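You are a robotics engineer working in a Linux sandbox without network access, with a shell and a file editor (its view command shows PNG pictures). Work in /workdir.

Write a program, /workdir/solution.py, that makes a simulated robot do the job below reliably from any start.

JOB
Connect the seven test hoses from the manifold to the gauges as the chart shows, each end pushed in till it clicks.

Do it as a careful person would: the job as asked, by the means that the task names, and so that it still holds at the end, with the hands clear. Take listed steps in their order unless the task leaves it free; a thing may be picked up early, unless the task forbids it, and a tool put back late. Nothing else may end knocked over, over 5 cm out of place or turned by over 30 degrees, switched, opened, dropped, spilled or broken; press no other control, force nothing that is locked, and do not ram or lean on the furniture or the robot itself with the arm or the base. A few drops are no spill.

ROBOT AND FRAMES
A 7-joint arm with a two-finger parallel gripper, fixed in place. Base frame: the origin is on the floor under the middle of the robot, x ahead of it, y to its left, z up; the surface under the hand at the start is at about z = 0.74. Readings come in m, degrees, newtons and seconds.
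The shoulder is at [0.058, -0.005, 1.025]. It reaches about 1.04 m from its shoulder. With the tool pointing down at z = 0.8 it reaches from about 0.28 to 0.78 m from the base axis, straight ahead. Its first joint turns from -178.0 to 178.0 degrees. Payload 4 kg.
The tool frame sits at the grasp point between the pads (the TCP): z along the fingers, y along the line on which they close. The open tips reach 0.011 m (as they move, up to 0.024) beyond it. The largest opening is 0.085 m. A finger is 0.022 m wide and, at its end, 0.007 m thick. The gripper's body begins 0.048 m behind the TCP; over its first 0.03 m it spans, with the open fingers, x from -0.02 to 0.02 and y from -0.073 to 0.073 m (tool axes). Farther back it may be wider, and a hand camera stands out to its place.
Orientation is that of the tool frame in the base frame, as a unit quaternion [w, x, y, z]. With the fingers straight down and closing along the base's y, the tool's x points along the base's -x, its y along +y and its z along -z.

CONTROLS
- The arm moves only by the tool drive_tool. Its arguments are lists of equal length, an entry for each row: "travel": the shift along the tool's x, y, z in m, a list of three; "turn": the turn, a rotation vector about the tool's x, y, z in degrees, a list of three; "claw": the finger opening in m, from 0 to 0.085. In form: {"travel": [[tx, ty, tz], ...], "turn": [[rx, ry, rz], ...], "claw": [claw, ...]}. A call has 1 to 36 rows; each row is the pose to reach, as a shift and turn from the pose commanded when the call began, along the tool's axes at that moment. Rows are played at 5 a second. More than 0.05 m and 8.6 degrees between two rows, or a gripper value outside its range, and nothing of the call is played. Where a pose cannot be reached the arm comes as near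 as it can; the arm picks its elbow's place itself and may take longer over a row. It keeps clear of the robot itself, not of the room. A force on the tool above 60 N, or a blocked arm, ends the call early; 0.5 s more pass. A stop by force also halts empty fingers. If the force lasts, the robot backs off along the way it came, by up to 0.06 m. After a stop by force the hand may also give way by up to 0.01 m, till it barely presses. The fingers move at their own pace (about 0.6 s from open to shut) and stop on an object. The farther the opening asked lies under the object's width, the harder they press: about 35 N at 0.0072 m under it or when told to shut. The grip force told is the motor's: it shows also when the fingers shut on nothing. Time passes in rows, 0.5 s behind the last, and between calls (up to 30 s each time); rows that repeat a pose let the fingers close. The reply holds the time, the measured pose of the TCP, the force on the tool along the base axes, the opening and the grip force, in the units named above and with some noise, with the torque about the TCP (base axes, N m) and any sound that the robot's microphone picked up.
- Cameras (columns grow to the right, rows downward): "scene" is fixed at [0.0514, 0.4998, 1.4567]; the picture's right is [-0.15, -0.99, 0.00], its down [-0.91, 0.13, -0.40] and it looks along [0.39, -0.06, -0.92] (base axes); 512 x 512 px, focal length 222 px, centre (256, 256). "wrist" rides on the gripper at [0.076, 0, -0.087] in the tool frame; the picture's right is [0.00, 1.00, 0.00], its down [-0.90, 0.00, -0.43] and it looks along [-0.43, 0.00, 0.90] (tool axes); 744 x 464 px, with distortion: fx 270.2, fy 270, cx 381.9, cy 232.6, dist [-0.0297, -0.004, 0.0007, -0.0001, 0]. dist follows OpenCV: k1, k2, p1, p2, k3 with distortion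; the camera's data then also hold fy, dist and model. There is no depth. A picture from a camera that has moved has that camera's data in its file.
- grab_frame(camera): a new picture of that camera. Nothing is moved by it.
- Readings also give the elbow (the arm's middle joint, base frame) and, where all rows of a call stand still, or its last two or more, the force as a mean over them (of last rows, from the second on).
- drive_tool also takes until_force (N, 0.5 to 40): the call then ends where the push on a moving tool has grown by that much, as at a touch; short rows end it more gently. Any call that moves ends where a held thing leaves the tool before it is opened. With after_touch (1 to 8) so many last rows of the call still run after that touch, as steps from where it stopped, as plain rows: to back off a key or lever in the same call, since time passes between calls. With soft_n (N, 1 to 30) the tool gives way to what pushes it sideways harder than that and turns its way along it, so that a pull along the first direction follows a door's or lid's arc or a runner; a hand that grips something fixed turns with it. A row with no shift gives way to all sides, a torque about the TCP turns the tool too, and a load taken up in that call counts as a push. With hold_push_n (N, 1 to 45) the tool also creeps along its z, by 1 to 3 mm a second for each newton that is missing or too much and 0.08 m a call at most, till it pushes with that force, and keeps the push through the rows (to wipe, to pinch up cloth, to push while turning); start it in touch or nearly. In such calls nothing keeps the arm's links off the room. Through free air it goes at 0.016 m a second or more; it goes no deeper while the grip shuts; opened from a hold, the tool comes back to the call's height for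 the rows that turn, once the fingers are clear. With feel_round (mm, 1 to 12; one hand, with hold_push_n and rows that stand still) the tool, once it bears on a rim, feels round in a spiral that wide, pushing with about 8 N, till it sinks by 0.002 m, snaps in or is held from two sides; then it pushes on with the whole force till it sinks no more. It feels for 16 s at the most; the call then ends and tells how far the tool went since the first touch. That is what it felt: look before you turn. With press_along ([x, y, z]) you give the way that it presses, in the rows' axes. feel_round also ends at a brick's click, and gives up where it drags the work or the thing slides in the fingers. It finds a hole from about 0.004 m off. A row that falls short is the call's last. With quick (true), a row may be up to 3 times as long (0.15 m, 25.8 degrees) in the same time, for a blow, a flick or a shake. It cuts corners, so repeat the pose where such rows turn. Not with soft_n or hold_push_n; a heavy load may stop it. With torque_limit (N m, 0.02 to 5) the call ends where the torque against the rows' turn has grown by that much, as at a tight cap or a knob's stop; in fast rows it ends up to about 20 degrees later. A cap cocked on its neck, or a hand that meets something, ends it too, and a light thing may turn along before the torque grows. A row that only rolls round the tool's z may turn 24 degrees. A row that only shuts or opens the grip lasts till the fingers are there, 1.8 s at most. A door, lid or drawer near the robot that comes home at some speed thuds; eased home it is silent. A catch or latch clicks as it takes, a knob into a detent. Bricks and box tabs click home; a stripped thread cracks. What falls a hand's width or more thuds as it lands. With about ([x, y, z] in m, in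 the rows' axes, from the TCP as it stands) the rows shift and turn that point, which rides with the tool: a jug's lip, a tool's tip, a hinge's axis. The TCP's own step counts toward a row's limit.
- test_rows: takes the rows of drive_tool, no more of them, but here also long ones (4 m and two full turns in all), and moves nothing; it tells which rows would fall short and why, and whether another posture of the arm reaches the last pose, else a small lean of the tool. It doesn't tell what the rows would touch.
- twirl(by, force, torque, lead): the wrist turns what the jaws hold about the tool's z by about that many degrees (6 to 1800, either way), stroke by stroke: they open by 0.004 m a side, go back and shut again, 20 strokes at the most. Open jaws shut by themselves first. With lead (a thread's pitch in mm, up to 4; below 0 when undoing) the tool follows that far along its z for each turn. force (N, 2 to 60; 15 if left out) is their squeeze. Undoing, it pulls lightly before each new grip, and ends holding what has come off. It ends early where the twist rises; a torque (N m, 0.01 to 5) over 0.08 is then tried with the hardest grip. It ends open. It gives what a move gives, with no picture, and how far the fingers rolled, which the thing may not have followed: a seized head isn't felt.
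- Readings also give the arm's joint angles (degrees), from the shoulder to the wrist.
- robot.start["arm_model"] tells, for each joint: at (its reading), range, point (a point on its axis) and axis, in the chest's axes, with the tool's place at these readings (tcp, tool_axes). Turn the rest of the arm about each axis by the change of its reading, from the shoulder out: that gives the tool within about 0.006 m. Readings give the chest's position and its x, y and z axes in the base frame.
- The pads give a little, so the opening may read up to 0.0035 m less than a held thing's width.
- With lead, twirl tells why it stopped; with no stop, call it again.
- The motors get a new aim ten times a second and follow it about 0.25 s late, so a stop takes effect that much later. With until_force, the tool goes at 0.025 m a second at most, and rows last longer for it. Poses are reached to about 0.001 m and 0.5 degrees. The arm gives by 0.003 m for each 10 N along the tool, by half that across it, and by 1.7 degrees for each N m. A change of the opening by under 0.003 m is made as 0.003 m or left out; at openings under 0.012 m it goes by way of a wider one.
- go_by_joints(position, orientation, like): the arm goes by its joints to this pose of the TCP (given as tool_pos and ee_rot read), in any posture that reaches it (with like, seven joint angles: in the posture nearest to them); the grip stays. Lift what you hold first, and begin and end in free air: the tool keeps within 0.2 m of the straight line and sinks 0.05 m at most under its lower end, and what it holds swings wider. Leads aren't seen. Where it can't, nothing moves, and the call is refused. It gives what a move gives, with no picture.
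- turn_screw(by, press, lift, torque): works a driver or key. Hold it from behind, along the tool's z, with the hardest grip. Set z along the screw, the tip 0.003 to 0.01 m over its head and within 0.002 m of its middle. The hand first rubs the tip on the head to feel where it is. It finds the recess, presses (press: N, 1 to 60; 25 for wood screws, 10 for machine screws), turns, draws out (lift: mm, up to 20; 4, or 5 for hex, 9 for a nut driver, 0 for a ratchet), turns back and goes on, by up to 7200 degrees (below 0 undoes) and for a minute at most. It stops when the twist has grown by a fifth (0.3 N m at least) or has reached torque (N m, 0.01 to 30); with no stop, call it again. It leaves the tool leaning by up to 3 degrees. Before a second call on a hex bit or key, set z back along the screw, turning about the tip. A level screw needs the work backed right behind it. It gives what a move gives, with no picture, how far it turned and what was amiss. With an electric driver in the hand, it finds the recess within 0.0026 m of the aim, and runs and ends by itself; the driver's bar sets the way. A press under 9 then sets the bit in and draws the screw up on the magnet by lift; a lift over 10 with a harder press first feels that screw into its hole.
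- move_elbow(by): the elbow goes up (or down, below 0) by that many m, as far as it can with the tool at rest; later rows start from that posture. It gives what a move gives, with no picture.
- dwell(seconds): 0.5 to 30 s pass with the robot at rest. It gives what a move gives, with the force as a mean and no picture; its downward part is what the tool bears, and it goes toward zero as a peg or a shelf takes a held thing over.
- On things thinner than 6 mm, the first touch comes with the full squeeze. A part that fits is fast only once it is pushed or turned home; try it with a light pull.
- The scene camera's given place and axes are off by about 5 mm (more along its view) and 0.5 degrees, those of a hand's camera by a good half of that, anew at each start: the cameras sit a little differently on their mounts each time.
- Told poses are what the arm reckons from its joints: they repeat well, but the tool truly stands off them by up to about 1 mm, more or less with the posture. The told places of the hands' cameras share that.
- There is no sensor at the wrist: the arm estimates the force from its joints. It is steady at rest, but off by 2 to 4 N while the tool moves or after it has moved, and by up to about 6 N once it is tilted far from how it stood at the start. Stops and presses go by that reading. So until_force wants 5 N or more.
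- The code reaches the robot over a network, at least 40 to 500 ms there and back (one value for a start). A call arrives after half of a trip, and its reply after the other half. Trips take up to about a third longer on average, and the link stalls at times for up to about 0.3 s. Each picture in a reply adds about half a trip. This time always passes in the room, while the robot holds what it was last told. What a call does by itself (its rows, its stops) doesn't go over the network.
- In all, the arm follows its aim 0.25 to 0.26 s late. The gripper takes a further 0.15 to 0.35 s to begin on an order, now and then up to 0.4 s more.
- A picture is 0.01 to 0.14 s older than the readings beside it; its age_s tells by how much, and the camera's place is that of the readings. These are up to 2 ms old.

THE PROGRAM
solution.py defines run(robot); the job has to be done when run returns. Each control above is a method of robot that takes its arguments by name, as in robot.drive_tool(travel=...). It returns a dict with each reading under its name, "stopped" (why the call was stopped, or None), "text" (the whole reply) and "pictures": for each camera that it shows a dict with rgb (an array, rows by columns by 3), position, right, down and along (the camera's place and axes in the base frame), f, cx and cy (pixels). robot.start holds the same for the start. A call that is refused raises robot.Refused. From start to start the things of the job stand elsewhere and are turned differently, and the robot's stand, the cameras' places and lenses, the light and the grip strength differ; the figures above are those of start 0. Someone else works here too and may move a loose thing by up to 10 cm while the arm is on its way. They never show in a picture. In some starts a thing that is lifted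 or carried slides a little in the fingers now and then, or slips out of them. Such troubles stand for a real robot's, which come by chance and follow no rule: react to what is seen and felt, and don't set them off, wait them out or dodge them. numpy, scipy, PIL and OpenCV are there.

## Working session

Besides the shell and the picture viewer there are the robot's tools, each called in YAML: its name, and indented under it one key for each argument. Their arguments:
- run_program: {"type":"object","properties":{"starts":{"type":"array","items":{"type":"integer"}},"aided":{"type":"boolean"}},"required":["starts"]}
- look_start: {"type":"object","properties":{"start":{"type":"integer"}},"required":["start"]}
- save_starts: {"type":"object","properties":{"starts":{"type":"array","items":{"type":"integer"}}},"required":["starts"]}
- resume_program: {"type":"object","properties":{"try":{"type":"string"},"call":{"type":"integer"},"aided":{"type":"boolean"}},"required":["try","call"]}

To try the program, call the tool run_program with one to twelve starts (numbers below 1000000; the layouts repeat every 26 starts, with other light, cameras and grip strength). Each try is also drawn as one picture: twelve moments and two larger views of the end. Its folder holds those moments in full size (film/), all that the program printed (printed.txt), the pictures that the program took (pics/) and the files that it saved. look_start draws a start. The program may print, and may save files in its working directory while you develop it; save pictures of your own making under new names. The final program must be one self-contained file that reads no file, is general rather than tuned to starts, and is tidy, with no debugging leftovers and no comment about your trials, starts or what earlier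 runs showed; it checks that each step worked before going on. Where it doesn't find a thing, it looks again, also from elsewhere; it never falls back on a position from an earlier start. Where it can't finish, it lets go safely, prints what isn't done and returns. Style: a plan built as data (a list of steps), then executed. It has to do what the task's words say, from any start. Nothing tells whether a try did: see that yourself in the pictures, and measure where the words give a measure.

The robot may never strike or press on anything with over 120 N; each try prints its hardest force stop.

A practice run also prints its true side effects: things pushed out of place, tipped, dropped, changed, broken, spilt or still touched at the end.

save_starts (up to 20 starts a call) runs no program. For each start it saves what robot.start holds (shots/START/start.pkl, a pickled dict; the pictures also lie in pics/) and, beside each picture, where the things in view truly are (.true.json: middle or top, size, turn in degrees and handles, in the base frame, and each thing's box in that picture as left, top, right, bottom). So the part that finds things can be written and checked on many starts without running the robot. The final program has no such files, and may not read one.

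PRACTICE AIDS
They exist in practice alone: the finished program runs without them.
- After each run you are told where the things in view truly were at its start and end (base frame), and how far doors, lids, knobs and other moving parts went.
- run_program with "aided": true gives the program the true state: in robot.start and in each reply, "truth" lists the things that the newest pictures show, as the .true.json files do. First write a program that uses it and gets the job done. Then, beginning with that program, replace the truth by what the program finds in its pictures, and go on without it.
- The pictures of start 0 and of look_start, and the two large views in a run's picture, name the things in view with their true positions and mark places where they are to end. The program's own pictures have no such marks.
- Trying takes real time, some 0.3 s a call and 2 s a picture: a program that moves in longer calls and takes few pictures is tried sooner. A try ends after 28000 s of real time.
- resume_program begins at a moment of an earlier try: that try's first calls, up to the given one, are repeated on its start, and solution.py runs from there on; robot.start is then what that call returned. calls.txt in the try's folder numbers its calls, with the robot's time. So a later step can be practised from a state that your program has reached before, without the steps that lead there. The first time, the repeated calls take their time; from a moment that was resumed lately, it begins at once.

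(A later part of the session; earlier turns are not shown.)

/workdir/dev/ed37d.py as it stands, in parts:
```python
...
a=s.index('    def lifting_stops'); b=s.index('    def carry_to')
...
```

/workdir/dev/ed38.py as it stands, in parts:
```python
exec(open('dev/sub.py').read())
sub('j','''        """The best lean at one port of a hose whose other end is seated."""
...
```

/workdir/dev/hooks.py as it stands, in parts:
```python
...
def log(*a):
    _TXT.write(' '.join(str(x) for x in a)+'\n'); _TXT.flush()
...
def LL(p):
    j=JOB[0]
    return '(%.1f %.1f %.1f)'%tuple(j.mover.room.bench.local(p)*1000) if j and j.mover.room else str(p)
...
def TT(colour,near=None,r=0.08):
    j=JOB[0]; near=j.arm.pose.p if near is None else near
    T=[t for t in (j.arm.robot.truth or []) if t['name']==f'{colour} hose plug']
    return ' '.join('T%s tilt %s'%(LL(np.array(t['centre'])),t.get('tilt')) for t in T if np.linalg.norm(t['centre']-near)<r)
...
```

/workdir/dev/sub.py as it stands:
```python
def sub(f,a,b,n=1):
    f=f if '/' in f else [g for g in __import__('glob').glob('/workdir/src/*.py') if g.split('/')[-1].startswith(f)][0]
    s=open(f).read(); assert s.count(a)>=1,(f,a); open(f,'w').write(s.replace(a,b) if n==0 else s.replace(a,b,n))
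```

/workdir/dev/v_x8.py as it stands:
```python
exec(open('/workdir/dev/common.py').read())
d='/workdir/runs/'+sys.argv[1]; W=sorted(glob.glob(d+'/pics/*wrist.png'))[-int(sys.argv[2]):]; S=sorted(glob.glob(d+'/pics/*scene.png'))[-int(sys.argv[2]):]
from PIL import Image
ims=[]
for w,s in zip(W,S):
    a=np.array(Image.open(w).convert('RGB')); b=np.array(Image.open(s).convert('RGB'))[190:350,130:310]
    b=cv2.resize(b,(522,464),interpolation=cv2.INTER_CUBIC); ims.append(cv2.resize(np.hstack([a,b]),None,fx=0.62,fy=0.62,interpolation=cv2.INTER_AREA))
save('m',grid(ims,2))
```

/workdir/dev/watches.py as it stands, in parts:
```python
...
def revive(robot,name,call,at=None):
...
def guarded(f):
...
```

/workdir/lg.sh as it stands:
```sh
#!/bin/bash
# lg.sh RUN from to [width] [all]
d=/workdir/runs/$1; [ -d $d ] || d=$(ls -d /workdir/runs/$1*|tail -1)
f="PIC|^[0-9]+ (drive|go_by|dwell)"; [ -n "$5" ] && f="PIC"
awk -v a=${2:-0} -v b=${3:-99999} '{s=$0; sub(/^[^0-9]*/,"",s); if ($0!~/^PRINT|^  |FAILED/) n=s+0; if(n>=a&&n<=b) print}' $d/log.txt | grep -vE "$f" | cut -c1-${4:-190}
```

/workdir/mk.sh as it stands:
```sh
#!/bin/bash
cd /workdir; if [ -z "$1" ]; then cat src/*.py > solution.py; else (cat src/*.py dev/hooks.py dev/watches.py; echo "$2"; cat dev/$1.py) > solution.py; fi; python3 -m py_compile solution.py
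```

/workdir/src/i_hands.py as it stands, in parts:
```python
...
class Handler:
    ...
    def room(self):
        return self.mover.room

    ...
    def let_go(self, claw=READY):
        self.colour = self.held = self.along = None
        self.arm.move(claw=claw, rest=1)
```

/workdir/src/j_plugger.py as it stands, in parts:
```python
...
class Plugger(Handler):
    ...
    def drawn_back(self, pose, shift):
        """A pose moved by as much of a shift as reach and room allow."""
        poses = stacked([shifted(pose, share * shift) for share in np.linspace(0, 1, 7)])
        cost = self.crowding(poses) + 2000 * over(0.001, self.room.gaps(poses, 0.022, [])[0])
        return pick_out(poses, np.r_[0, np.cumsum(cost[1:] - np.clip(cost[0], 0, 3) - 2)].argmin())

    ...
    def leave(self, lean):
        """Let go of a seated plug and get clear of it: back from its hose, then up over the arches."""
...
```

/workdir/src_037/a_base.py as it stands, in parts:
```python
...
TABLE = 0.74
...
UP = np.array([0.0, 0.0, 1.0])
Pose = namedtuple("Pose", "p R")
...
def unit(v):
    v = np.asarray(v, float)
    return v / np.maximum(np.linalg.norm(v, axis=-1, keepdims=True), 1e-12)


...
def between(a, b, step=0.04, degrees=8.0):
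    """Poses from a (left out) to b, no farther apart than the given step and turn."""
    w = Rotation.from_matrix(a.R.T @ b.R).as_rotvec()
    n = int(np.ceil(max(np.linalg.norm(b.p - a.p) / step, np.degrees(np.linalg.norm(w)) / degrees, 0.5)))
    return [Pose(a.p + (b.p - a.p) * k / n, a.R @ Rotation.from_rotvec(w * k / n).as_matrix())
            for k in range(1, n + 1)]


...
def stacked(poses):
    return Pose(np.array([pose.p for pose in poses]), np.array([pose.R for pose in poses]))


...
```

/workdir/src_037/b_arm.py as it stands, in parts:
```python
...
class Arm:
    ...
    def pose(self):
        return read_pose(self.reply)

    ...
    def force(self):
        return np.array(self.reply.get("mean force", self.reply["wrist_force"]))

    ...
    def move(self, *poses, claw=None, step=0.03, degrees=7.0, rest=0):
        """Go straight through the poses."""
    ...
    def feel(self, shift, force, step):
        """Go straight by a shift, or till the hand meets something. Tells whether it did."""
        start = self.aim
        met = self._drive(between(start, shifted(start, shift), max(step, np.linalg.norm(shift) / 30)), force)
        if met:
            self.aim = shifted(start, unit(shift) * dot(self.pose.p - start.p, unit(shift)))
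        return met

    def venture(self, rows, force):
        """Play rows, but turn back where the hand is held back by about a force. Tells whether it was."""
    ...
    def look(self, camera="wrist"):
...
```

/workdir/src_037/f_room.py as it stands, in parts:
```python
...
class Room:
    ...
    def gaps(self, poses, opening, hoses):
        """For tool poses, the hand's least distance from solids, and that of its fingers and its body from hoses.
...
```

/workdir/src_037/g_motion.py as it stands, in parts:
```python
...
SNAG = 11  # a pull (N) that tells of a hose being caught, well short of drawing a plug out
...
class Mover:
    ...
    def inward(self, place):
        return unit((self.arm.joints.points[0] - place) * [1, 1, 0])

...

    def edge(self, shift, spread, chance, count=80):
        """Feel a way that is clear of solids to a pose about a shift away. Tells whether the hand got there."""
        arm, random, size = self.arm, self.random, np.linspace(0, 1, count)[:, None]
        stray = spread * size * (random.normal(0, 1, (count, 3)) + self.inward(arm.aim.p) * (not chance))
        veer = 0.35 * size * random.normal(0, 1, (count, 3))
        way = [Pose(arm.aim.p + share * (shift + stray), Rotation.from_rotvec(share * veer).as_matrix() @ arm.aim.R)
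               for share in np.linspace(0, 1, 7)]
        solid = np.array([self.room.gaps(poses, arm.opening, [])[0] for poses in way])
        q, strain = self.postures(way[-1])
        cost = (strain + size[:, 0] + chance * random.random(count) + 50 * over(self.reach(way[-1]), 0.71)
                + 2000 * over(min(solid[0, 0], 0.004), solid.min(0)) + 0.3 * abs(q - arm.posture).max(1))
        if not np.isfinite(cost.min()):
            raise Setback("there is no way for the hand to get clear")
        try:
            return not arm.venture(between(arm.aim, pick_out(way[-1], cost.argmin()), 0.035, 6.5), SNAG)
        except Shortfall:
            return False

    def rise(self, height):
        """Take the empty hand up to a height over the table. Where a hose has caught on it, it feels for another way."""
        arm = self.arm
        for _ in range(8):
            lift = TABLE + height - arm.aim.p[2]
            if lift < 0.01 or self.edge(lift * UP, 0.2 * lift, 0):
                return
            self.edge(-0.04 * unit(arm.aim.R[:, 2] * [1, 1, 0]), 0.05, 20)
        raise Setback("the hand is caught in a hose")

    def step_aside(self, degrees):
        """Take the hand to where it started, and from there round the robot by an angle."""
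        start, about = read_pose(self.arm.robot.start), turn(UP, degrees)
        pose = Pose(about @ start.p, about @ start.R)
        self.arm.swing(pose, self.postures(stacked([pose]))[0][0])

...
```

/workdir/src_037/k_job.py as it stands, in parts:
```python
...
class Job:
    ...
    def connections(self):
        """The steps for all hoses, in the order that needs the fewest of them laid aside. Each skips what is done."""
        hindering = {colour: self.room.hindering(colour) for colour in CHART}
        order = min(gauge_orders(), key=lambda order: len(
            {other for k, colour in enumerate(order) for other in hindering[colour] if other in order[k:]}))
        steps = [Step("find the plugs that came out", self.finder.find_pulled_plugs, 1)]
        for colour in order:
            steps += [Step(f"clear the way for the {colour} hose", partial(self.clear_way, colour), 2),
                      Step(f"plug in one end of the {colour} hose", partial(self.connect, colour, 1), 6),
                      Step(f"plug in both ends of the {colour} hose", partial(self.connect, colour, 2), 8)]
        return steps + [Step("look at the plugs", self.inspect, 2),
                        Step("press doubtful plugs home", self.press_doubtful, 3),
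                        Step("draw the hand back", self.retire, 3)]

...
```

View /workdir/v/m.png

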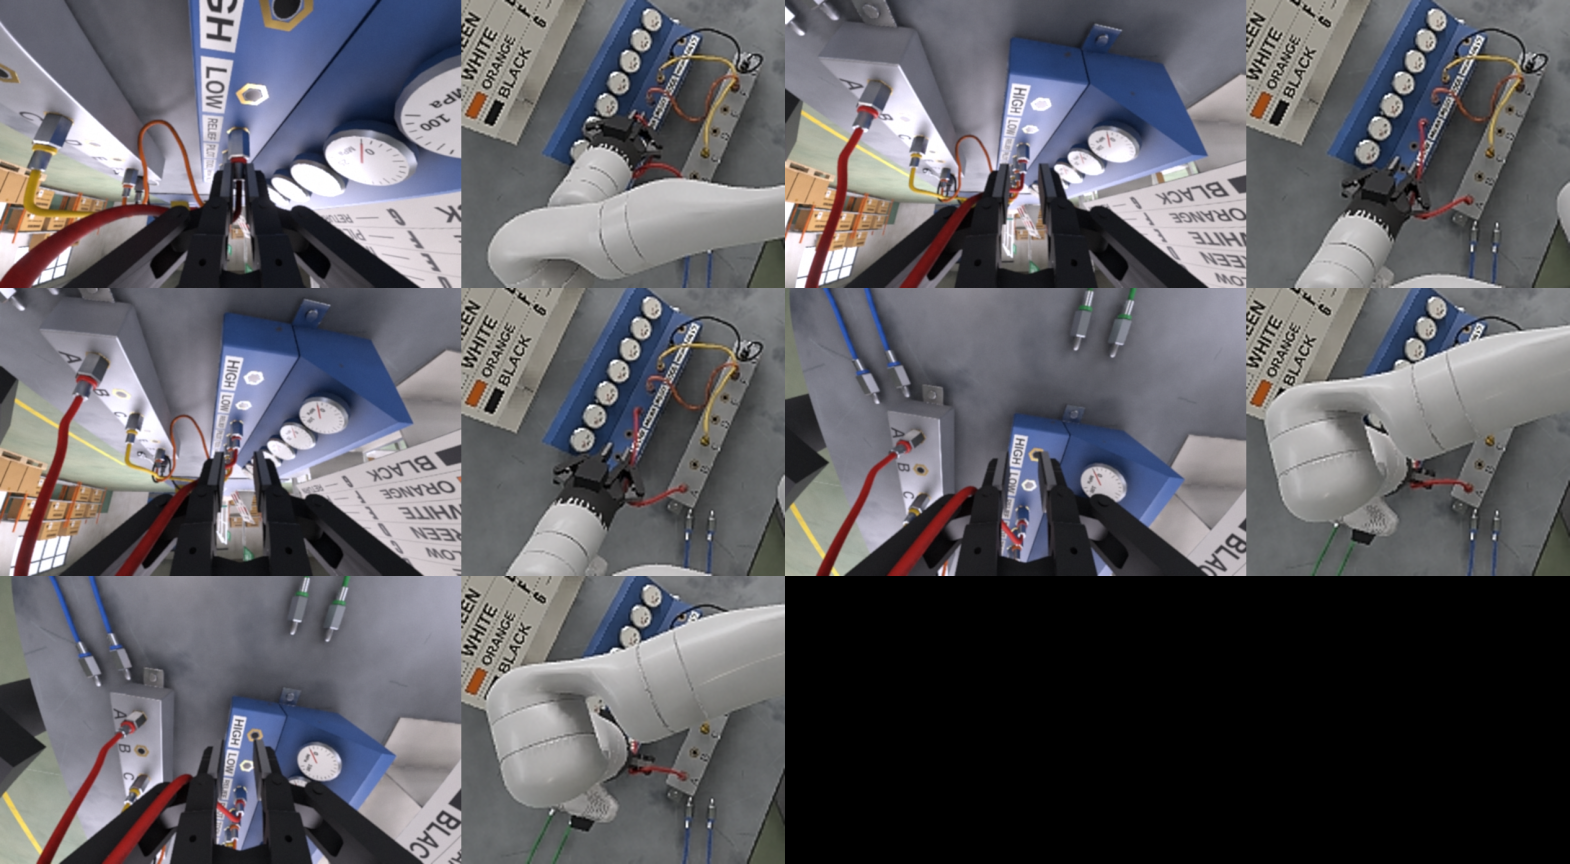

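View /workdir/runs/038_start74/film.png

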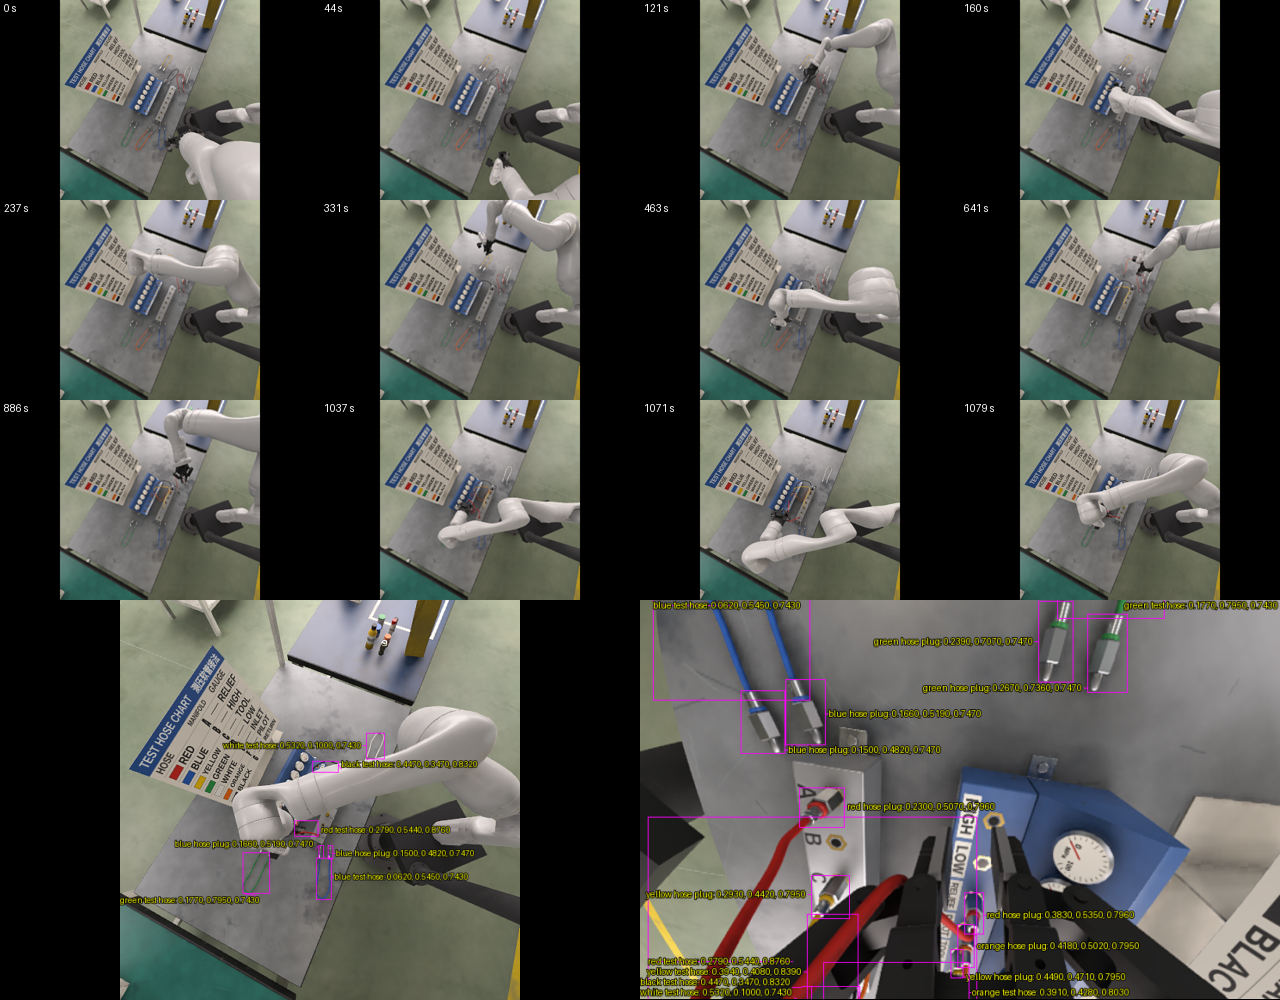

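```bash
cd /workdir && cat > dev/x8.py <<'EOF'
def run(robot):
    def go():
        j,s=revive(robot,'037_start74',409,'leave'); a,m,h=j.arm,j.mover,j.hand
        lean=s['args'][0]; start=a.aim; back=h.drawn_back(start,0.09*lean+0.03*UP); B=j.room.bench
        def show(tag,pic=False):
            if pic: a.look(); a.look('scene')
            log('EXP',tag,LL(a.pose.p),a.force.round(1),TT('red',r=9))
        h.let_go(0.022)
        def turned(axis,deg,back=0.0):
            P=a.aim; R=Rotation.from_rotvec(np.radians(deg)*axis).as_matrix()@P.R
            return Pose(P.p-back*P.R[:,2]+back*R[:,2],R)
        def vent(goal):
            rows=between(a.aim,goal,0.02,6)
            log('EXP gap',min(round(j.room.gaps(stacked([r]),a.opening,[])[0][0],3) for r in rows),'held back',a.venture(rows,SNAG))
        for op,*x in OPS:
            try:
                if op=='back': a.feel((back.p-start.p)*x[0],SNAG,0.01)
                if op=='claw': a.move(claw=x[0],rest=1)
                if op=='roll': vent(turned(a.aim.R[:,2],x[0]))
                if op=='yaw': vent(turned(UP,x[0],0.05))
                if op=='pitch': vent(turned(a.aim.R[:,1],x[0],0.05))
                if op=='go': log('EXP met',a.feel(B.axes@np.array(x)/1000,8,0.01))
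                if op=='test':
                    P=a.aim; met=a.feel(0.09*UP+0.02*m.inward(a.aim.p),7,0.01); log('EXP TEST met',met,LL(a.pose.p))
                    if not met: show('free',True); return
                    a.move(P); continue
            except Shortfall: log('EXP short')
            show(f'{op} {x}',op=='pic')
        show('end',True)
    guarded(go)
EOF
./mk.sh x8 "OPS=[('back',1),('claw',0.0),('test',),('claw',0.06),('pic',),('claw',0.012),('test',),('roll',50),('pic',),('test',),('roll',-100),('pic',),('test',)]"
```

```text
(no output)
```

resume_program:
  try: "037_start74"
  call: 409
  aided: true

```text
start 74: the program ran to its end; ended at 1098 s after 22 calls; force stops 0; side effects: none; picture: runs/039_start74/film.png
truly, at the start (base frame, m): red test hose middle [0.475, 0.201, 0.746]; red hose plug middle [0.37, 0.211, 0.747], turned 173.0 degrees; red hose plug middle [0.379, 0.25, 0.747], turned -177.0 degrees; blue test hose middle [0.062, 0.545, 0.743]; blue hose plug middle [0.15, 0.482, 0.747], turned 156.0 degrees; blue hose plug middle [0.166, 0.519, 0.747], turned 163.0 degrees; yellow test hose middle [0.722, 0.239, 0.743]; yellow hose plug middle [0.639, 0.307, 0.747], turned 133.0 degrees; yellow hose plug middle [0.669, 0.333, 0.747], turned 130.0 degrees; green test hose middle [0.177, 0.795, 0.743]; green hose plug middle [0.239, 0.707, 0.747], turned 139.0 degrees; green hose plug middle [0.267, 0.736, 0.747], turned 135.0 degrees; white test hose middle [0.534, 0.102, 0.743]; white hose plug middle [0.441, 0.156, 0.747], turned 144.0 degrees; white hose plug middle [0.467, 0.187, 0.747], turned 142.0 degrees; orange test hose middle [0.105, 0.693, 0.743]
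truly, at the end (base frame, m): red test hose middle [0.283, 0.547, 0.867]; red hose plug middle [0.229, 0.507, 0.796], turned -56.0 degrees; red hose plug middle [0.384, 0.534, 0.796], turned 150.0 degrees; blue test hose middle [0.062, 0.545, 0.743]; blue hose plug middle [0.15, 0.482, 0.747], turned 156.0 degrees; blue hose plug middle [0.166, 0.519, 0.747], turned 163.0 degrees; yellow test hose middle [0.394, 0.408, 0.839]; yellow hose plug middle [0.293, 0.442, 0.795], turned 0.0 degrees; yellow hose plug middle [0.449, 0.471, 0.795], turned -89.0 degrees; green test hose middle [0.177, 0.795, 0.743]; green hose plug middle [0.239, 0.707, 0.747], turned 139.0 degrees; green hose plug middle [0.267, 0.736, 0.747], turned 135.0 degrees; white test hose middle [0.532, 0.1, 0.743]; white hose plug middle [0.441, 0.156, 0.747], turned 128.0 degrees; white hose plug middle [0.467, 0.187, 0.747], turned 120.0 degrees; orange test hose middle [0.391, 0.428, 0.803]
seated 8 t 1096.8 calls 431
```

```bash
cd /workdir; grep "EXP\|Error\|heard" runs/039_start74/log.txt | cut -c1-150; python3 dev/v_x8.py 039_start74 4
```

```text
EXP back [1] (-139.6 113.2 120.4) [ 1.6 -0.5 -0.1] T(-45.4 129.4 55.0) tilt 3
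EXP claw [0.0] (-140.6 113.0 120.2) [ 1.1 -0.5  0.2] T(-46.1 130.1 55.0) tilt 3
EXP TEST met True (-135.9 109.0 147.4)
EXP claw [0.06] (-138.9 114.2 120.8) [ 1.1  0.4 -0.9] T(-45.4 129.4 56.0) tilt 4
EXP pic [] (-138.9 114.2 120.8) [ 1.1  0.4 -0.9] T(-136.2 0.9 55.0) tilt 4 T(-45.4 129.4 56.0) tilt 4
EXP claw [0.012] (-140.5 113.0 122.3) [ 0.   1.4 -0.5] T(-136.2 0.9 56.0) tilt 3 T(-45.4 129.4 56.0) tilt 3
EXP TEST met True (-137.0 109.2 143.6)
EXP gap 0.05 held back False
EXP roll [50] (-138.7 113.1 121.6) [ 1.9 -3.3 -1.8] T(-136.2 0.9 56.0) tilt 5 T(-46.1 130.1 56.0) tilt 5
EXP pic [] (-138.7 113.1 121.6) [ 1.9 -3.3 -1.8] T(-136.2 0.9 56.0) tilt 5 T(-46.1 130.1 56.0) tilt 5
EXP TEST met True (-132.2 108.2 143.5)
EXP gap 0.05 held back False
EXP roll [-100] (-136.0 112.4 122.5) [-1.8  0.1  1.5] T(-136.2 0.9 56.0) tilt 2 T(-45.4 129.4 56.0) tilt 3
EXP pic [] (-136.0 112.4 122.5) [-1.8  0.1  1.5] T(-136.2 0.9 56.0) tilt 2 T(-45.4 129.4 56.0) tilt 3
EXP TEST met False (-128.6 93.7 212.5)
EXP free (-128.6 93.7 212.5) [-1.4  0.4 -1.1] T(-136.2 0.9 56.0) tilt 2 T(-45.4 129.4 56.0) tilt 3
```

View /workdir/v/m.png

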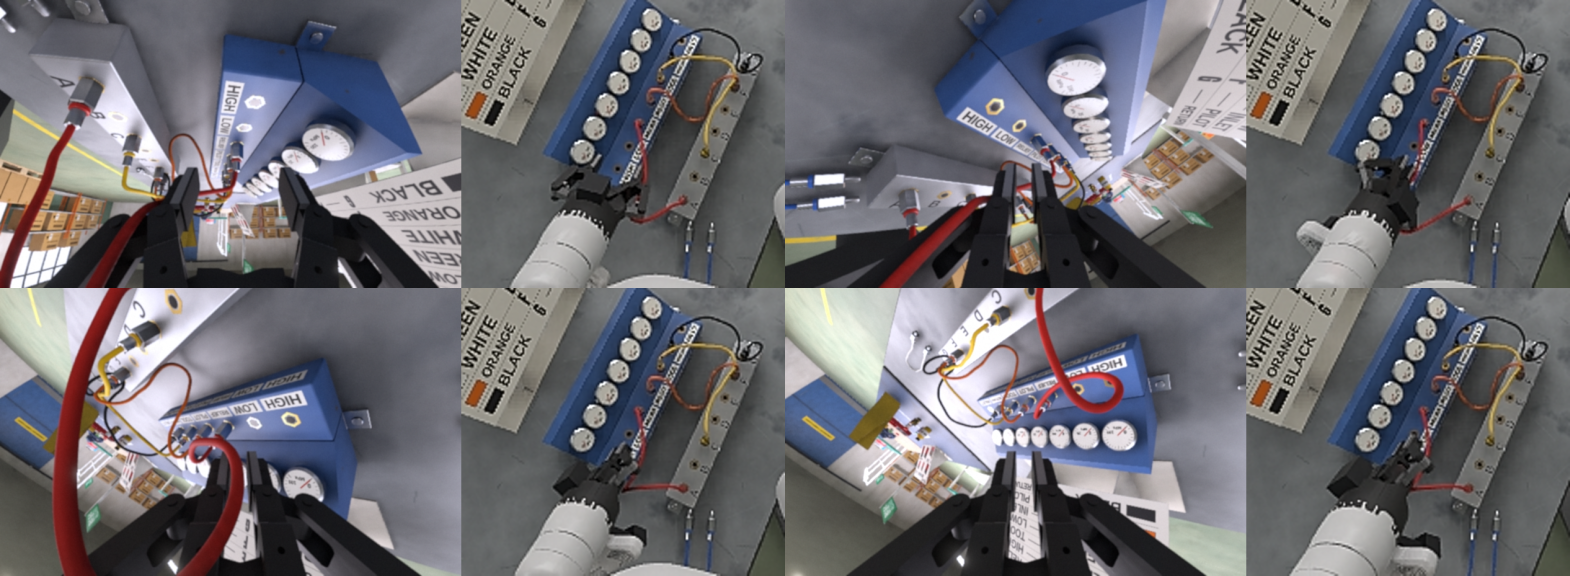

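```bash
cd /workdir && cat > dev/ed39.py <<'EOF'
exec(open('dev/sub.py').read())
sub('g','''    def edge(self, shift, spread, chance, count=80):
        """Feel a way that is clear of solids to a pose about a shift away. Tells whether the hand got there."""
''','''    def edge(self, shift, spread, roll=0, chance=0, count=80):
        """Feel a way that is clear of solids to a pose about a shift and a roll away. Tells whether the hand got there."""
''')
sub('g','''        veer = 0.35 * size * random.normal(0, 1, (count, 3))
''','''        veer = 0.35 * size * random.normal(0, 1, (count, 3)) + (1 - size) * np.radians(roll) * arm.aim.R[:, 2]
''')
sub('g','''        cost = (strain + size[:, 0] + chance''','''        cost = (strain + size[:, 0] * (1 + abs(roll) / 10) + chance''')
sub('g','''        """Take the empty hand up to a height over the table. Where a hose has caught on it, it feels for another way."""
        arm = self.arm
        for _ in range(8):
            lift = TABLE + height - arm.aim.p[2]
            if lift < 0.01 or self.edge(lift * UP, 0.2 * lift, 0):
                return
            self.edge(-0.04 * unit(arm.aim.R[:, 2] * [1, 1, 0]), 0.05, 20)
''','''        """Take the empty hand up to a height over the table.

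        Where a hose has caught on it, it rolls out of the loop one way or the other, or else feels for another way.
        """
        arm = self.arm
        for roll in (55, -110, 55, 0, -70, 140, -70, 0, 0):
            lift = TABLE + height - arm.aim.p[2]
            if lift < 0.01 or self.edge(lift * UP, 0.2 * lift):
                return
            if roll:
                self.edge(0 * UP, 0.02, roll)
            else:
                self.edge(-0.04 * unit(arm.aim.R[:, 2] * [1, 1, 0]), 0.05, chance=20)
''')
sub('k','self.press_doubtful, 3)','self.press_doubtful, 5)')
EOF
python3 dev/ed39.py; grep -n "edge(" src/*.py dev/watches.py; cat > dev/x9.py <<'EOF'
def run(robot):
    def go():
        j,s=revive(robot,'037_start74',409,'leave'); a,m,h=j.arm,j.mover,j.hand
        h.leave(s['args'][0]); a.look(); a.look('scene'); log('EXP',TT('red',r=9))
    guarded(go)
EOF
./mk.sh x9 ""
```

```text
src/e1_hose.py:84:    def edge(points, normal):
src/e1_hose.py:88:        return np.mean([edge(surface(np.array(along), radius, angle), side) for angle in angles], 0)
src/e1_hose.py:104:        "hex end": lambda: np.mean([edge(face(12.2, [a - 12, a + 12]), way) for a in (-60, 0, 60)], 0),
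src/e1_hose.py:105:        "hex back": lambda: np.mean([edge(face(-8.2, [a - 12, a + 12]), way) for a in (-60, 0, 60)], 0),
src/e1_hose.py:108:        "tip": lambda: edge(surface(25, 2.6, np.array([-40, 0, 40])), way),
src/e1_hose.py:110:        "ferrule end": lambda: edge(surface(-24.6, 4.4, np.array([-50, -25, 0, 25, 50])), way),
src/e1_hose.py:112:        "collar edge": lambda: edge(face(-8.5, [-55, -28, 0, 28, 55]), way),
src/g_motion.py:57:    def edge(self, shift, spread, roll=0, chance=0, count=80):
src/g_motion.py:83:            if lift < 0.01 or self.edge(lift * UP, 0.2 * lift):
src/g_motion.py:86:                self.edge(0 * UP, 0.02, roll)
src/g_motion.py:88:                self.edge(-0.04 * unit(arm.aim.R[:, 2] * [1, 1, 0]), 0.05, chance=20)
```

resume_program:
  try: "037_start74"
  call: 409
  aided: true

```text
start 74: the program ran to its end; ended at 1088 s after 12 calls; force stops 0; side effects: none; picture: runs/040_start74/film.png
truly, at the start (base frame, m): red test hose middle [0.475, 0.201, 0.746]; red hose plug middle [0.37, 0.211, 0.747], turned 173.0 degrees; red hose plug middle [0.379, 0.25, 0.747], turned -177.0 degrees; blue test hose middle [0.062, 0.545, 0.743]; blue hose plug middle [0.15, 0.482, 0.747], turned 156.0 degrees; blue hose plug middle [0.166, 0.519, 0.747], turned 163.0 degrees; yellow test hose middle [0.722, 0.239, 0.743]; yellow hose plug middle [0.639, 0.307, 0.747], turned 133.0 degrees; yellow hose plug middle [0.669, 0.333, 0.747], turned 130.0 degrees; green test hose middle [0.177, 0.795, 0.743]; green hose plug middle [0.239, 0.707, 0.747], turned 139.0 degrees; green hose plug middle [0.267, 0.736, 0.747], turned 135.0 degrees; white test hose middle [0.534, 0.102, 0.743]; white hose plug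 middle [0.441, 0.156, 0.747], turned 144.0 degrees; white hose plug middle [0.467, 0.187, 0.747], turned 142.0 degrees; orange test hose middle [0.105, 0.693, 0.743]
truly, at the end (base frame, m): red test hose middle [0.282, 0.553, 0.862]; red hose plug middle [0.229, 0.507, 0.796], turned -56.0 degrees; red hose plug middle [0.384, 0.534, 0.796], turned 151.0 degrees; blue test hose middle [0.062, 0.545, 0.743]; blue hose plug middle [0.15, 0.482, 0.747], turned 156.0 degrees; blue hose plug middle [0.166, 0.519, 0.747], turned 163.0 degrees; yellow test hose middle [0.394, 0.408, 0.839]; yellow hose plug middle [0.293, 0.442, 0.795], turned 0.0 degrees; yellow hose plug middle [0.449, 0.471, 0.795], turned -89.0 degrees; green test hose middle [0.177, 0.795, 0.743]; green hose plug middle [0.239, 0.707, 0.747], turned 139.0 degrees; green hose plug middle [0.267, 0.736, 0.747], turned 135.0 degrees; white test hose middle [0.532, 0.1, 0.743]; white hose plug middle [0.441, 0.156, 0.747], turned 128.0 degrees; white hose plug middle [0.467, 0.187, 0.747], turned 120.0 degrees; orange test hose middle [0.391, 0.428, 0.803]
seated 8 t 1086.3 calls 421
```

```bash
cd /workdir; cut -c1-150 runs/040_start74/log.txt
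```

```text
410 drive 1060.9 2 q [66, 69, -31, 46, 62, 94, 50] (-52.4 128.8 90.6) F [-1.26, 1.28, 1.98] o 0.022 0.2   
411 drive 1065.6 10 q [77, 74, -29, 28, 61, 104, 56] (-139.6 113.2 120.4) F [1.6, -0.5, -0.1] o 0.0217 0.3   
412 drive 1068.2 3 q [75, 69, -29, 33, 60, 102, 53] (-137.7 114.2 144.4) F [2.9, -1.6, -3.3] o 0.0217 0.0 stopped in row 2: the force on the tool chan
413 drive 1069.4 1 q [77, 74, -28, 27, 60, 105, 56] (-141.3 111.5 123.3) F [-1.1, -0.1, -0.3] o 0.022 0.0   
< 413 SNAG on the way to (-141.2 108.6 219.6)
414 drive 1072.2 9 q [78, 73, -23, 27, 55, 103, 2] (-138.3 113.1 121.8) F [2.9, -2.2, -0.4] o 0.0217 0.0   
415 drive 1074.7 3 q [77, 69, -22, 34, 55, 101, 1] (-132.9 112.6 142.8) F [2.7, -1.9, -2.4] o 0.0217 0.1 stopped in row 2: the force on the tool chang
416 drive 1075.7 1 q [78, 73, -22, 27, 54, 103, 2] (-139.2 113.7 123.3) F [3.5, -1.5, -0.6] o 0.0217 0.1   
< 416 SNAG on the way to (-137.9 111.2 222.5)
417 drive 1080.0 17 q [77, 74, -28, 26, 59, 105, 112] (-142.5 112.9 124.5) F [0.4, 0.7, 0.2] o 0.022 0.1   
418 drive 1084.9 3 q [76, 64, -31, 28, 60, 109, 114] (-140.4 106.5 224.4) F [-1.6, 0.6, 0.1] o 0.022 0.1   
419 drive 1086.3 1 q [76, 64, -31, 28, 60, 109, 114] (-140.3 106.5 223.9) F [-1.62, 0.67, -0.01] o 0.0301 0.1   
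420 PIC wrist
421 PIC scene
EXP T(-136.2 0.9 56.0) tilt 3 T(-45.4 129.4 56.0) tilt 3
```

```bash
cd /workdir && for s in 73 54; do echo == $s; grep -E "^PRINT|^=====|resting_place|heard: (thud|pop)" runs/037_start$s/log.txt | grep -v "clear the way for the [a-z]* hose$" | sed -E 's/ drive .*heard/ heard/; s/plug in //; s/ of the//' | cut -c1-110 | uniq -c | awk '{$1=($1>1?$1"x":"")}1' | head -120; done
```

```text
== 73
 ===== 2 t=1 find the bench
 ===== 13 t=24 find the hoses
 ===== 33 t=79 find the plugs that came out
 ===== 33 t=79 one end black hose
 ===== 80 t=199 both ends black hose
 PRINT both ends black hose: the plug is not in port G
 < 126 resting_place 0.4s (321.6 67.0 7.5) az-15 el0 s1.00
 PRINT both ends black hose: the fingers did not get hold of the black hose
 < 162 resting_place 0.5s (247.2 137.7 9.5) az3 el0 s1.00
 PRINT both ends black hose: the plug is not in port G
 < 237 resting_place 0.6s (220.5 108.8 45.5) az-9 el0 s1.00
2x PRINT both ends black hose: the black hose cannot be taken
 < 306 resting_place 0.5s (218.8 63.8 27.5) az-27 el0 s1.00
 PRINT both ends black hose: a hose is caught on something
 PRINT both ends black hose: the black plug is no longer where it was
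 PRINT both ends black hose: the fingers did not get hold of the black hose
 ===== FAILED both ends black hose
 ===== 344 t=941 one end yellow hose
 < 353 resting_place 1.1s (300.0 90.0 7.5) az165 el0 s1.00
 PRINT one end yellow hose: the fingers did not get hold of the yellow hose
 < 384 resting_place SETBACK there is no place to lay a hose down
 PRINT one end yellow hose: there is no place to lay a hose down
 < 395 resting_place 1.1s (390.0 60.0 7.5) az15 el0 s1.00
 ===== 456 t=1250 both ends yellow hose
 PRINT both ends yellow hose: the fingers did not get hold of the yellow hose
 < 482 resting_place 0.8s (-148.3 28.1 81.5) az165 el0 s1.00
 < 504 resting_place 0.6s (-181.4 62.2 7.5) az-170 el0 s1.00
 !509 heard: pop']
 PRINT both ends yellow hose: a plug was pulled out of its port
 !510 heard: thud']
 ===== FAILED both ends yellow hose
 ===== 510 t=1428 find the plugs that came out
 ===== 520 t=1447 one end black hose
 ===== 520 t=1447 both ends black hose
 ===== 571 t=1585 one end yellow hose
 PRINT one end yellow hose: the plug did not stay in port C
 !608 go_by 1685.7 0 q [80, 36, -19, 68, 24, 87, -52] (-147.4 -71.4 260.0) F [0.1, -0.1, 0.4] o 0.0301 0.0 ['h
 ===== 652 t=1807 both ends yellow hose
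 < 662 resting_place 0.7s (-259.2 -108.2 7.5) az-153 el0 s1.00
 < 761 resting_place 1.1s (270.0 120.0 7.5) az150 el0 s1.00
 ===== 774 t=2134 one end orange hose
 < 784 resting_place 1.3s (420.0 -30.0 7.5) az-30 el0 s1.00
 ===== 841 t=2312 both ends orange hose
 PRINT both ends orange hose: a hose is caught on something
 ===== 920 t=2500 one end red hose
 ===== 964 t=2604 both ends red hose
 ===== 1012 t=2722 one end white hose
 ===== 1054 t=2821 both ends white hose
 PRINT both ends white hose: the plug did not stay in port INLET
 PRINT both ends white hose: the free end of the white hose was not found
 PRINT both ends white hose: the white hose cannot be taken
2x PRINT both ends white hose: the fingers did not get hold of the white hose
 ===== FAILED both ends white hose
 ===== 1205 t=3222 one end green hose
 ===== FAILED one end green hose
 ===== 1205 t=3222 both ends green hose
 ===== FAILED both ends green hose
 ===== 1205 t=3222 one end blue hose
 ===== FAILED one end blue hose
 ===== 1205 t=3222 both ends blue hose
 ===== FAILED both ends blue hose
 ===== 1205 t=3222 look at the plugs
 ===== FAILED look at the plugs
 ===== 1205 t=3222 press doubtful plugs home
 ===== FAILED press doubtful plugs home
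 ===== 1205 t=3222 draw the hand back
 ===== FAILED draw the hand back
 ===== 1205 t=3222 find the plugs that came out
 ===== FAILED find the plugs that came out
 ===== 1205 t=3222 one end black hose
 ===== FAILED one end black hose
 ===== 1205 t=3222 both ends black hose
 ===== FAILED both ends black hose
 ===== 1205 t=3222 one end yellow hose
 ===== FAILED one end yellow hose
 ===== 1205 t=3222 both ends yellow hose
 ===== FAILED both ends yellow hose
 ===== 1205 t=3222 one end orange hose
 ===== FAILED one end orange hose
 ===== 1205 t=3222 both ends orange hose
 ===== FAILED both ends orange hose
 ===== 1205 t=3222 one end red hose
 ===== FAILED one end red hose
 ===== 1205 t=3222 both ends red hose
 ===== FAILED both ends red hose
 ===== 1205 t=3222 one end white hose
 ===== FAILED one end white hose
 ===== 1205 t=3222 both ends white hose
 ===== FAILED both ends white hose
 ===== 1205 t=3222 one end green hose
 ===== FAILED one end green hose
 ===== 1205 t=3222 both ends green hose
 ===== FAILED both ends green hose
 ===== 1205 t=3222 one end blue hose
 ===== FAILED one end blue hose
 ===== 1205 t=3222 both ends blue hose
 ===== FAILED both ends blue hose
 ===== 1205 t=3222 look at the plugs
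 ===== FAILED look at the plugs
 ===== 1205 t=3222 press doubtful plugs home
 ===== FAILED press doubtful plugs home
 ===== 1205 t=3222 draw the hand back
 ===== FAILED draw the hand back
 ===== 1205 t=3222 find the plugs that came out
 ===== FAILED find the plugs that came out
 ===== 1205 t=3222 one end black hose
 ===== FAILED one end black hose
 ===== 1205 t=3222 both ends black hose
 ===== FAILED both ends black hose
 ===== 1205 t=3222 one end yellow hose
 ===== FAILED one end yellow hose
 ===== 1205 t=3222 both ends yellow hose
 ===== FAILED both ends yellow hose
 ===== 1205 t=3222 one end orange hose
 ===== FAILED one end orange hose
 ===== 1205 t=3222 both ends orange hose
 ===== FAILED both ends orange hose
 ===== 1205 t=3222 one end red hose
 ===== FAILED one end red hose
 ===== 1205 t=3222 both ends red hose
== 54
 ===== 2 t=1 find the bench
 ===== 13 t=23 find the hoses
 ===== 33 t=72 find the plugs that came out
 ===== 33 t=72 one end white hose
 ===== 73 t=178 both ends white hose
 PRINT both ends white hose: the plug did not stay in port E
 !202 heard: thud']
 < 212 resting_place 0.6s (369.9 80.9 7.5) az-12 el0 s1.00
 PRINT both ends white hose: the fingers did not get hold of the white hose
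 < 242 resting_place 0.6s (293.7 137.9 27.5) az-37 el0 s1.00
 !249 heard: pop']
 PRINT both ends white hose: a plug was pulled out of its port
 ===== FAILED both ends white hose
 ===== 251 t=575 find the plugs that came out
 < 272 resting_place 1.3s (270.0 210.0 7.5) az135 el0 s1.00
 ===== 283 t=658 one end white hose
 ===== 332 t=788 both ends white hose
 < 392 resting_place 1.3s (240.0 180.0 7.5) az150 el0 s1.00
 ===== 403 t=981 one end black hose
4x PRINT one end black hose: the black hose cannot be taken
 PRINT one end black hose: the black hose was not found
 PRINT one end black hose: the black hose cannot be taken
 ===== FAILED one end black hose
 ===== 587 t=1356 both ends black hose
 PRINT both ends black hose: the black hose cannot be taken
 PRINT both ends black hose: the fingers did not get hold of the black hose
2x PRINT both ends black hose: the black hose cannot be taken
2x PRINT both ends black hose: the fingers did not get hold of the black hose
2x PRINT both ends black hose: the black hose cannot be taken
 ===== FAILED both ends black hose
 ===== 723 t=1677 one end yellow hose
 ===== 825 t=1871 both ends yellow hose
 ===== 865 t=1982 one end orange hose
 < 874 resting_place 1.3s (-270.0 90.0 7.5) az30 el0 s1.00
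 ===== 954 t=2200 both ends orange hose
 ===== 1013 t=2330 one end red hose
 ===== 1060 t=2438 both ends red hose
 ===== 1099 t=2534 one end green hose
 ===== 1159 t=2654 both ends green hose
 ===== 1208 t=2765 one end blue hose
 ===== 1249 t=2857 both ends blue hose
 ===== 1290 t=2960 look at the plugs
 ===== 1304 t=2985 press doubtful plugs home
 ===== 1304 t=2985 draw the hand back
 ===== 1307 t=2992 find the plugs that came out
 ===== 1307 t=2992 one end white hose
 ===== 1307 t=2992 both ends white hose
 ===== 1307 t=2992 one end black hose
 ===== 1379 t=3138 both ends black hose
 < 1389 resting_place 0.9s (373.6 25.9 7.5) az6 el0 s1.00
 < 1408 resting_place 0.9s (318.0 -80.8 7.5) az-49 el0 s1.00
 ===== 1462 t=3374 one end yellow hose
 ===== FAILED one end yellow hose
 ===== 1462 t=3374 both ends yellow hose
 ===== FAILED both ends yellow hose
 ===== 1462 t=3374 one end orange hose
 ===== FAILED one end orange hose
 ===== 1462 t=3374 both ends orange hose
 ===== FAILED both ends orange hose
 ===== 1462 t=3374 one end red hose
 ===== FAILED one end red hose
 ===== 1462 t=3374 both ends red hose
 ===== FAILED both ends red hose
 ===== 1462 t=3374 one end green hose
 ===== FAILED one end green hose
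 ===== 1462 t=3374 both ends green hose
 ===== FAILED both ends green hose
 ===== 1462 t=3374 one end blue hose
 ===== FAILED one end blue hose
 ===== 1462 t=3374 both ends blue hose
 ===== FAILED both ends blue hose
 ===== 1462 t=3374 look at the plugs
 ===== FAILED look at the plugs
 ===== 1462 t=3374 press doubtful plugs home
 ===== FAILED press doubtful plugs home
 ===== 1462 t=3374 draw the hand back
 ===== FAILED draw the hand back
```

```bash
cd /workdir && ./lg.sh 037_start54 380 470 230 | grep -v "view\|free_ends" | head -30;  ./lg.sh 037_start54 1307 1345 230 | head; grep "PIC wrist" runs/037_start54/log.txt | awk '$1>400 && $1<440{printf $1" "}'
```

```text
===== 383 t=918 clear the way for the black hose
< 387 locate 7.7s red 2 pics r2.04 (224.7 -22.4 6.5) az-179 el1 s0.79 T(224.0 -21.5 7.0) tilt 90 T(222.8 19.5 8.0) tilt 88
< 387 plug_grasp 0.1s cost 2.0 (224.7 -22.4 7.5) az-179 el0 s0.79 tilt 45 roll 0 depth 0.0 claw 28 flip 1
< 387 hose_grasp 1.4s cost 2.2 (357.6 22.9 3.0) az170 el0 s0.00 tilt 0 roll 0 depth -1.0 claw 28 flip -1 along 0.234
< 392 pick 0.3s o 0.0176 curl 1.0 [-6.1  0.6 22.6] pitch 45.1 yaw 0.0 0.81 T(223.9 -20.5 8.0) tilt 91 tool[-5.1  0.4 23.1] T(222.8 20.5 8.0) tilt 93 tool[-5.1 41.4 23.3]
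< 392 resting_place 1.3s (240.0 180.0 7.5) az150 el0 s1.00
> 392 carry (225 -20 168) (258 19 -30)h (258 19 35)h (444 63 25)h (444 63 -20)h (322 133 157)
< 400 widest_opening 0.0s 0.042
===== 403 t=981 plug in one end of the black hose
< 450 survey 9.0s 
     black r2.14 (101.0 373.7 25.0) az152 el-64 s0.58 | (220.6 305.0 186.9) az-166 el6 s0.52
< 456 locate 20.0s black 2 pics r2.20 (229.8 396.6 22.6) az56 el-40 s0.62 | (218.0 405.4 15.9) az-155 el29 s0.57 
< 456 plug_grasp 0.1s cost inf (229.8 396.6 22.6) az56 el-40 s0.62 tilt 56 roll 0 depth 0.0 claw 28 flip 1
< 456 hose_grasp 2.1s cost inf (197.6 367.3 62.9) az40 el-46 s0.00 tilt 0 roll 0 depth 14.0 claw 45 flip 1 along 0.036
PRINT plug in one end of the black hose: the black hose cannot be taken
< 458 recover 0.0s 
< 462 locate 2.3s black 2 pics r2.19 (222.7 429.5 8.7) az25 el-2 s0.60 | (222.8 428.9 9.4) az24 el-2 s0.60 
< 462 plug_grasp 0.1s cost inf (222.7 429.5 7.5) az25 el0 s0.60 tilt 56 roll 0 depth 0.0 claw 28 flip 1
< 462 hose_grasp 1.1s cost inf (94.2 402.0 3.0) az13 el0 s0.00 tilt 0 roll 0 depth 14.0 claw 45 flip 1 along 0.108
PRINT plug in one end of the black hose: the black hose cannot be taken
< 464 recover 0.0s 
< 468 locate 4.8s black 2 pics r2.27 (244.4 406.6 19.8) az62 el-37 s0.66 | (178.1 399.3 13.0) az36 el-24 s0.53 
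< 468 plug_grasp 0.1s cost inf (244.4 406.6 19.8) az62 el-37 s0.66 tilt 56 roll 0 depth 0.0 claw 28 flip 1
< 468 hose_grasp 1.8s cost inf (229.3 368.0 61.8) az120 el-60 s0.00 tilt 0 roll 0 depth 14.0 claw 45 flip 1 along 0.036
PRINT plug in one end of the black hose: the black hose cannot be taken
< 470 recover 0.0s 
===== 1307 t=2992 find the plugs that came out
< 1307 find_pulled_plugs 0.0s {4: 'white', 13: 'white', 2: 'yellow', 11: 'yellow', 5: 'orange', 10: 'orange', 0: 'red', 9: 'red', 3: 'green', 8: 'green', 1: 'blue', 7: 'blue'}
===== 1307 t=2992 clear the way for the white hose
===== 1307 t=2992 plug in one end of the white hose
===== 1307 t=2992 plug in both ends of the white hose
===== 1307 t=2992 clear the way for the black hose
===== 1307 t=2992 plug in one end of the black hose
< 1338 survey 6.0s 
     black r2.34 (221.1 64.8 5.7) az-176 el1 s0.65 | (221.1 64.8 5.8) az-176 el2 s0.64
< 1342 locate 15.0s black 2 pics r2.38 (221.3 65.1 5.7) az-177 el2 s0.75 | (248.8 115.5 9.1) az133 el9 s0.63 
405 407 409 411 413 415 417 419 421 423 426 428 430 432 434 436 438 
```

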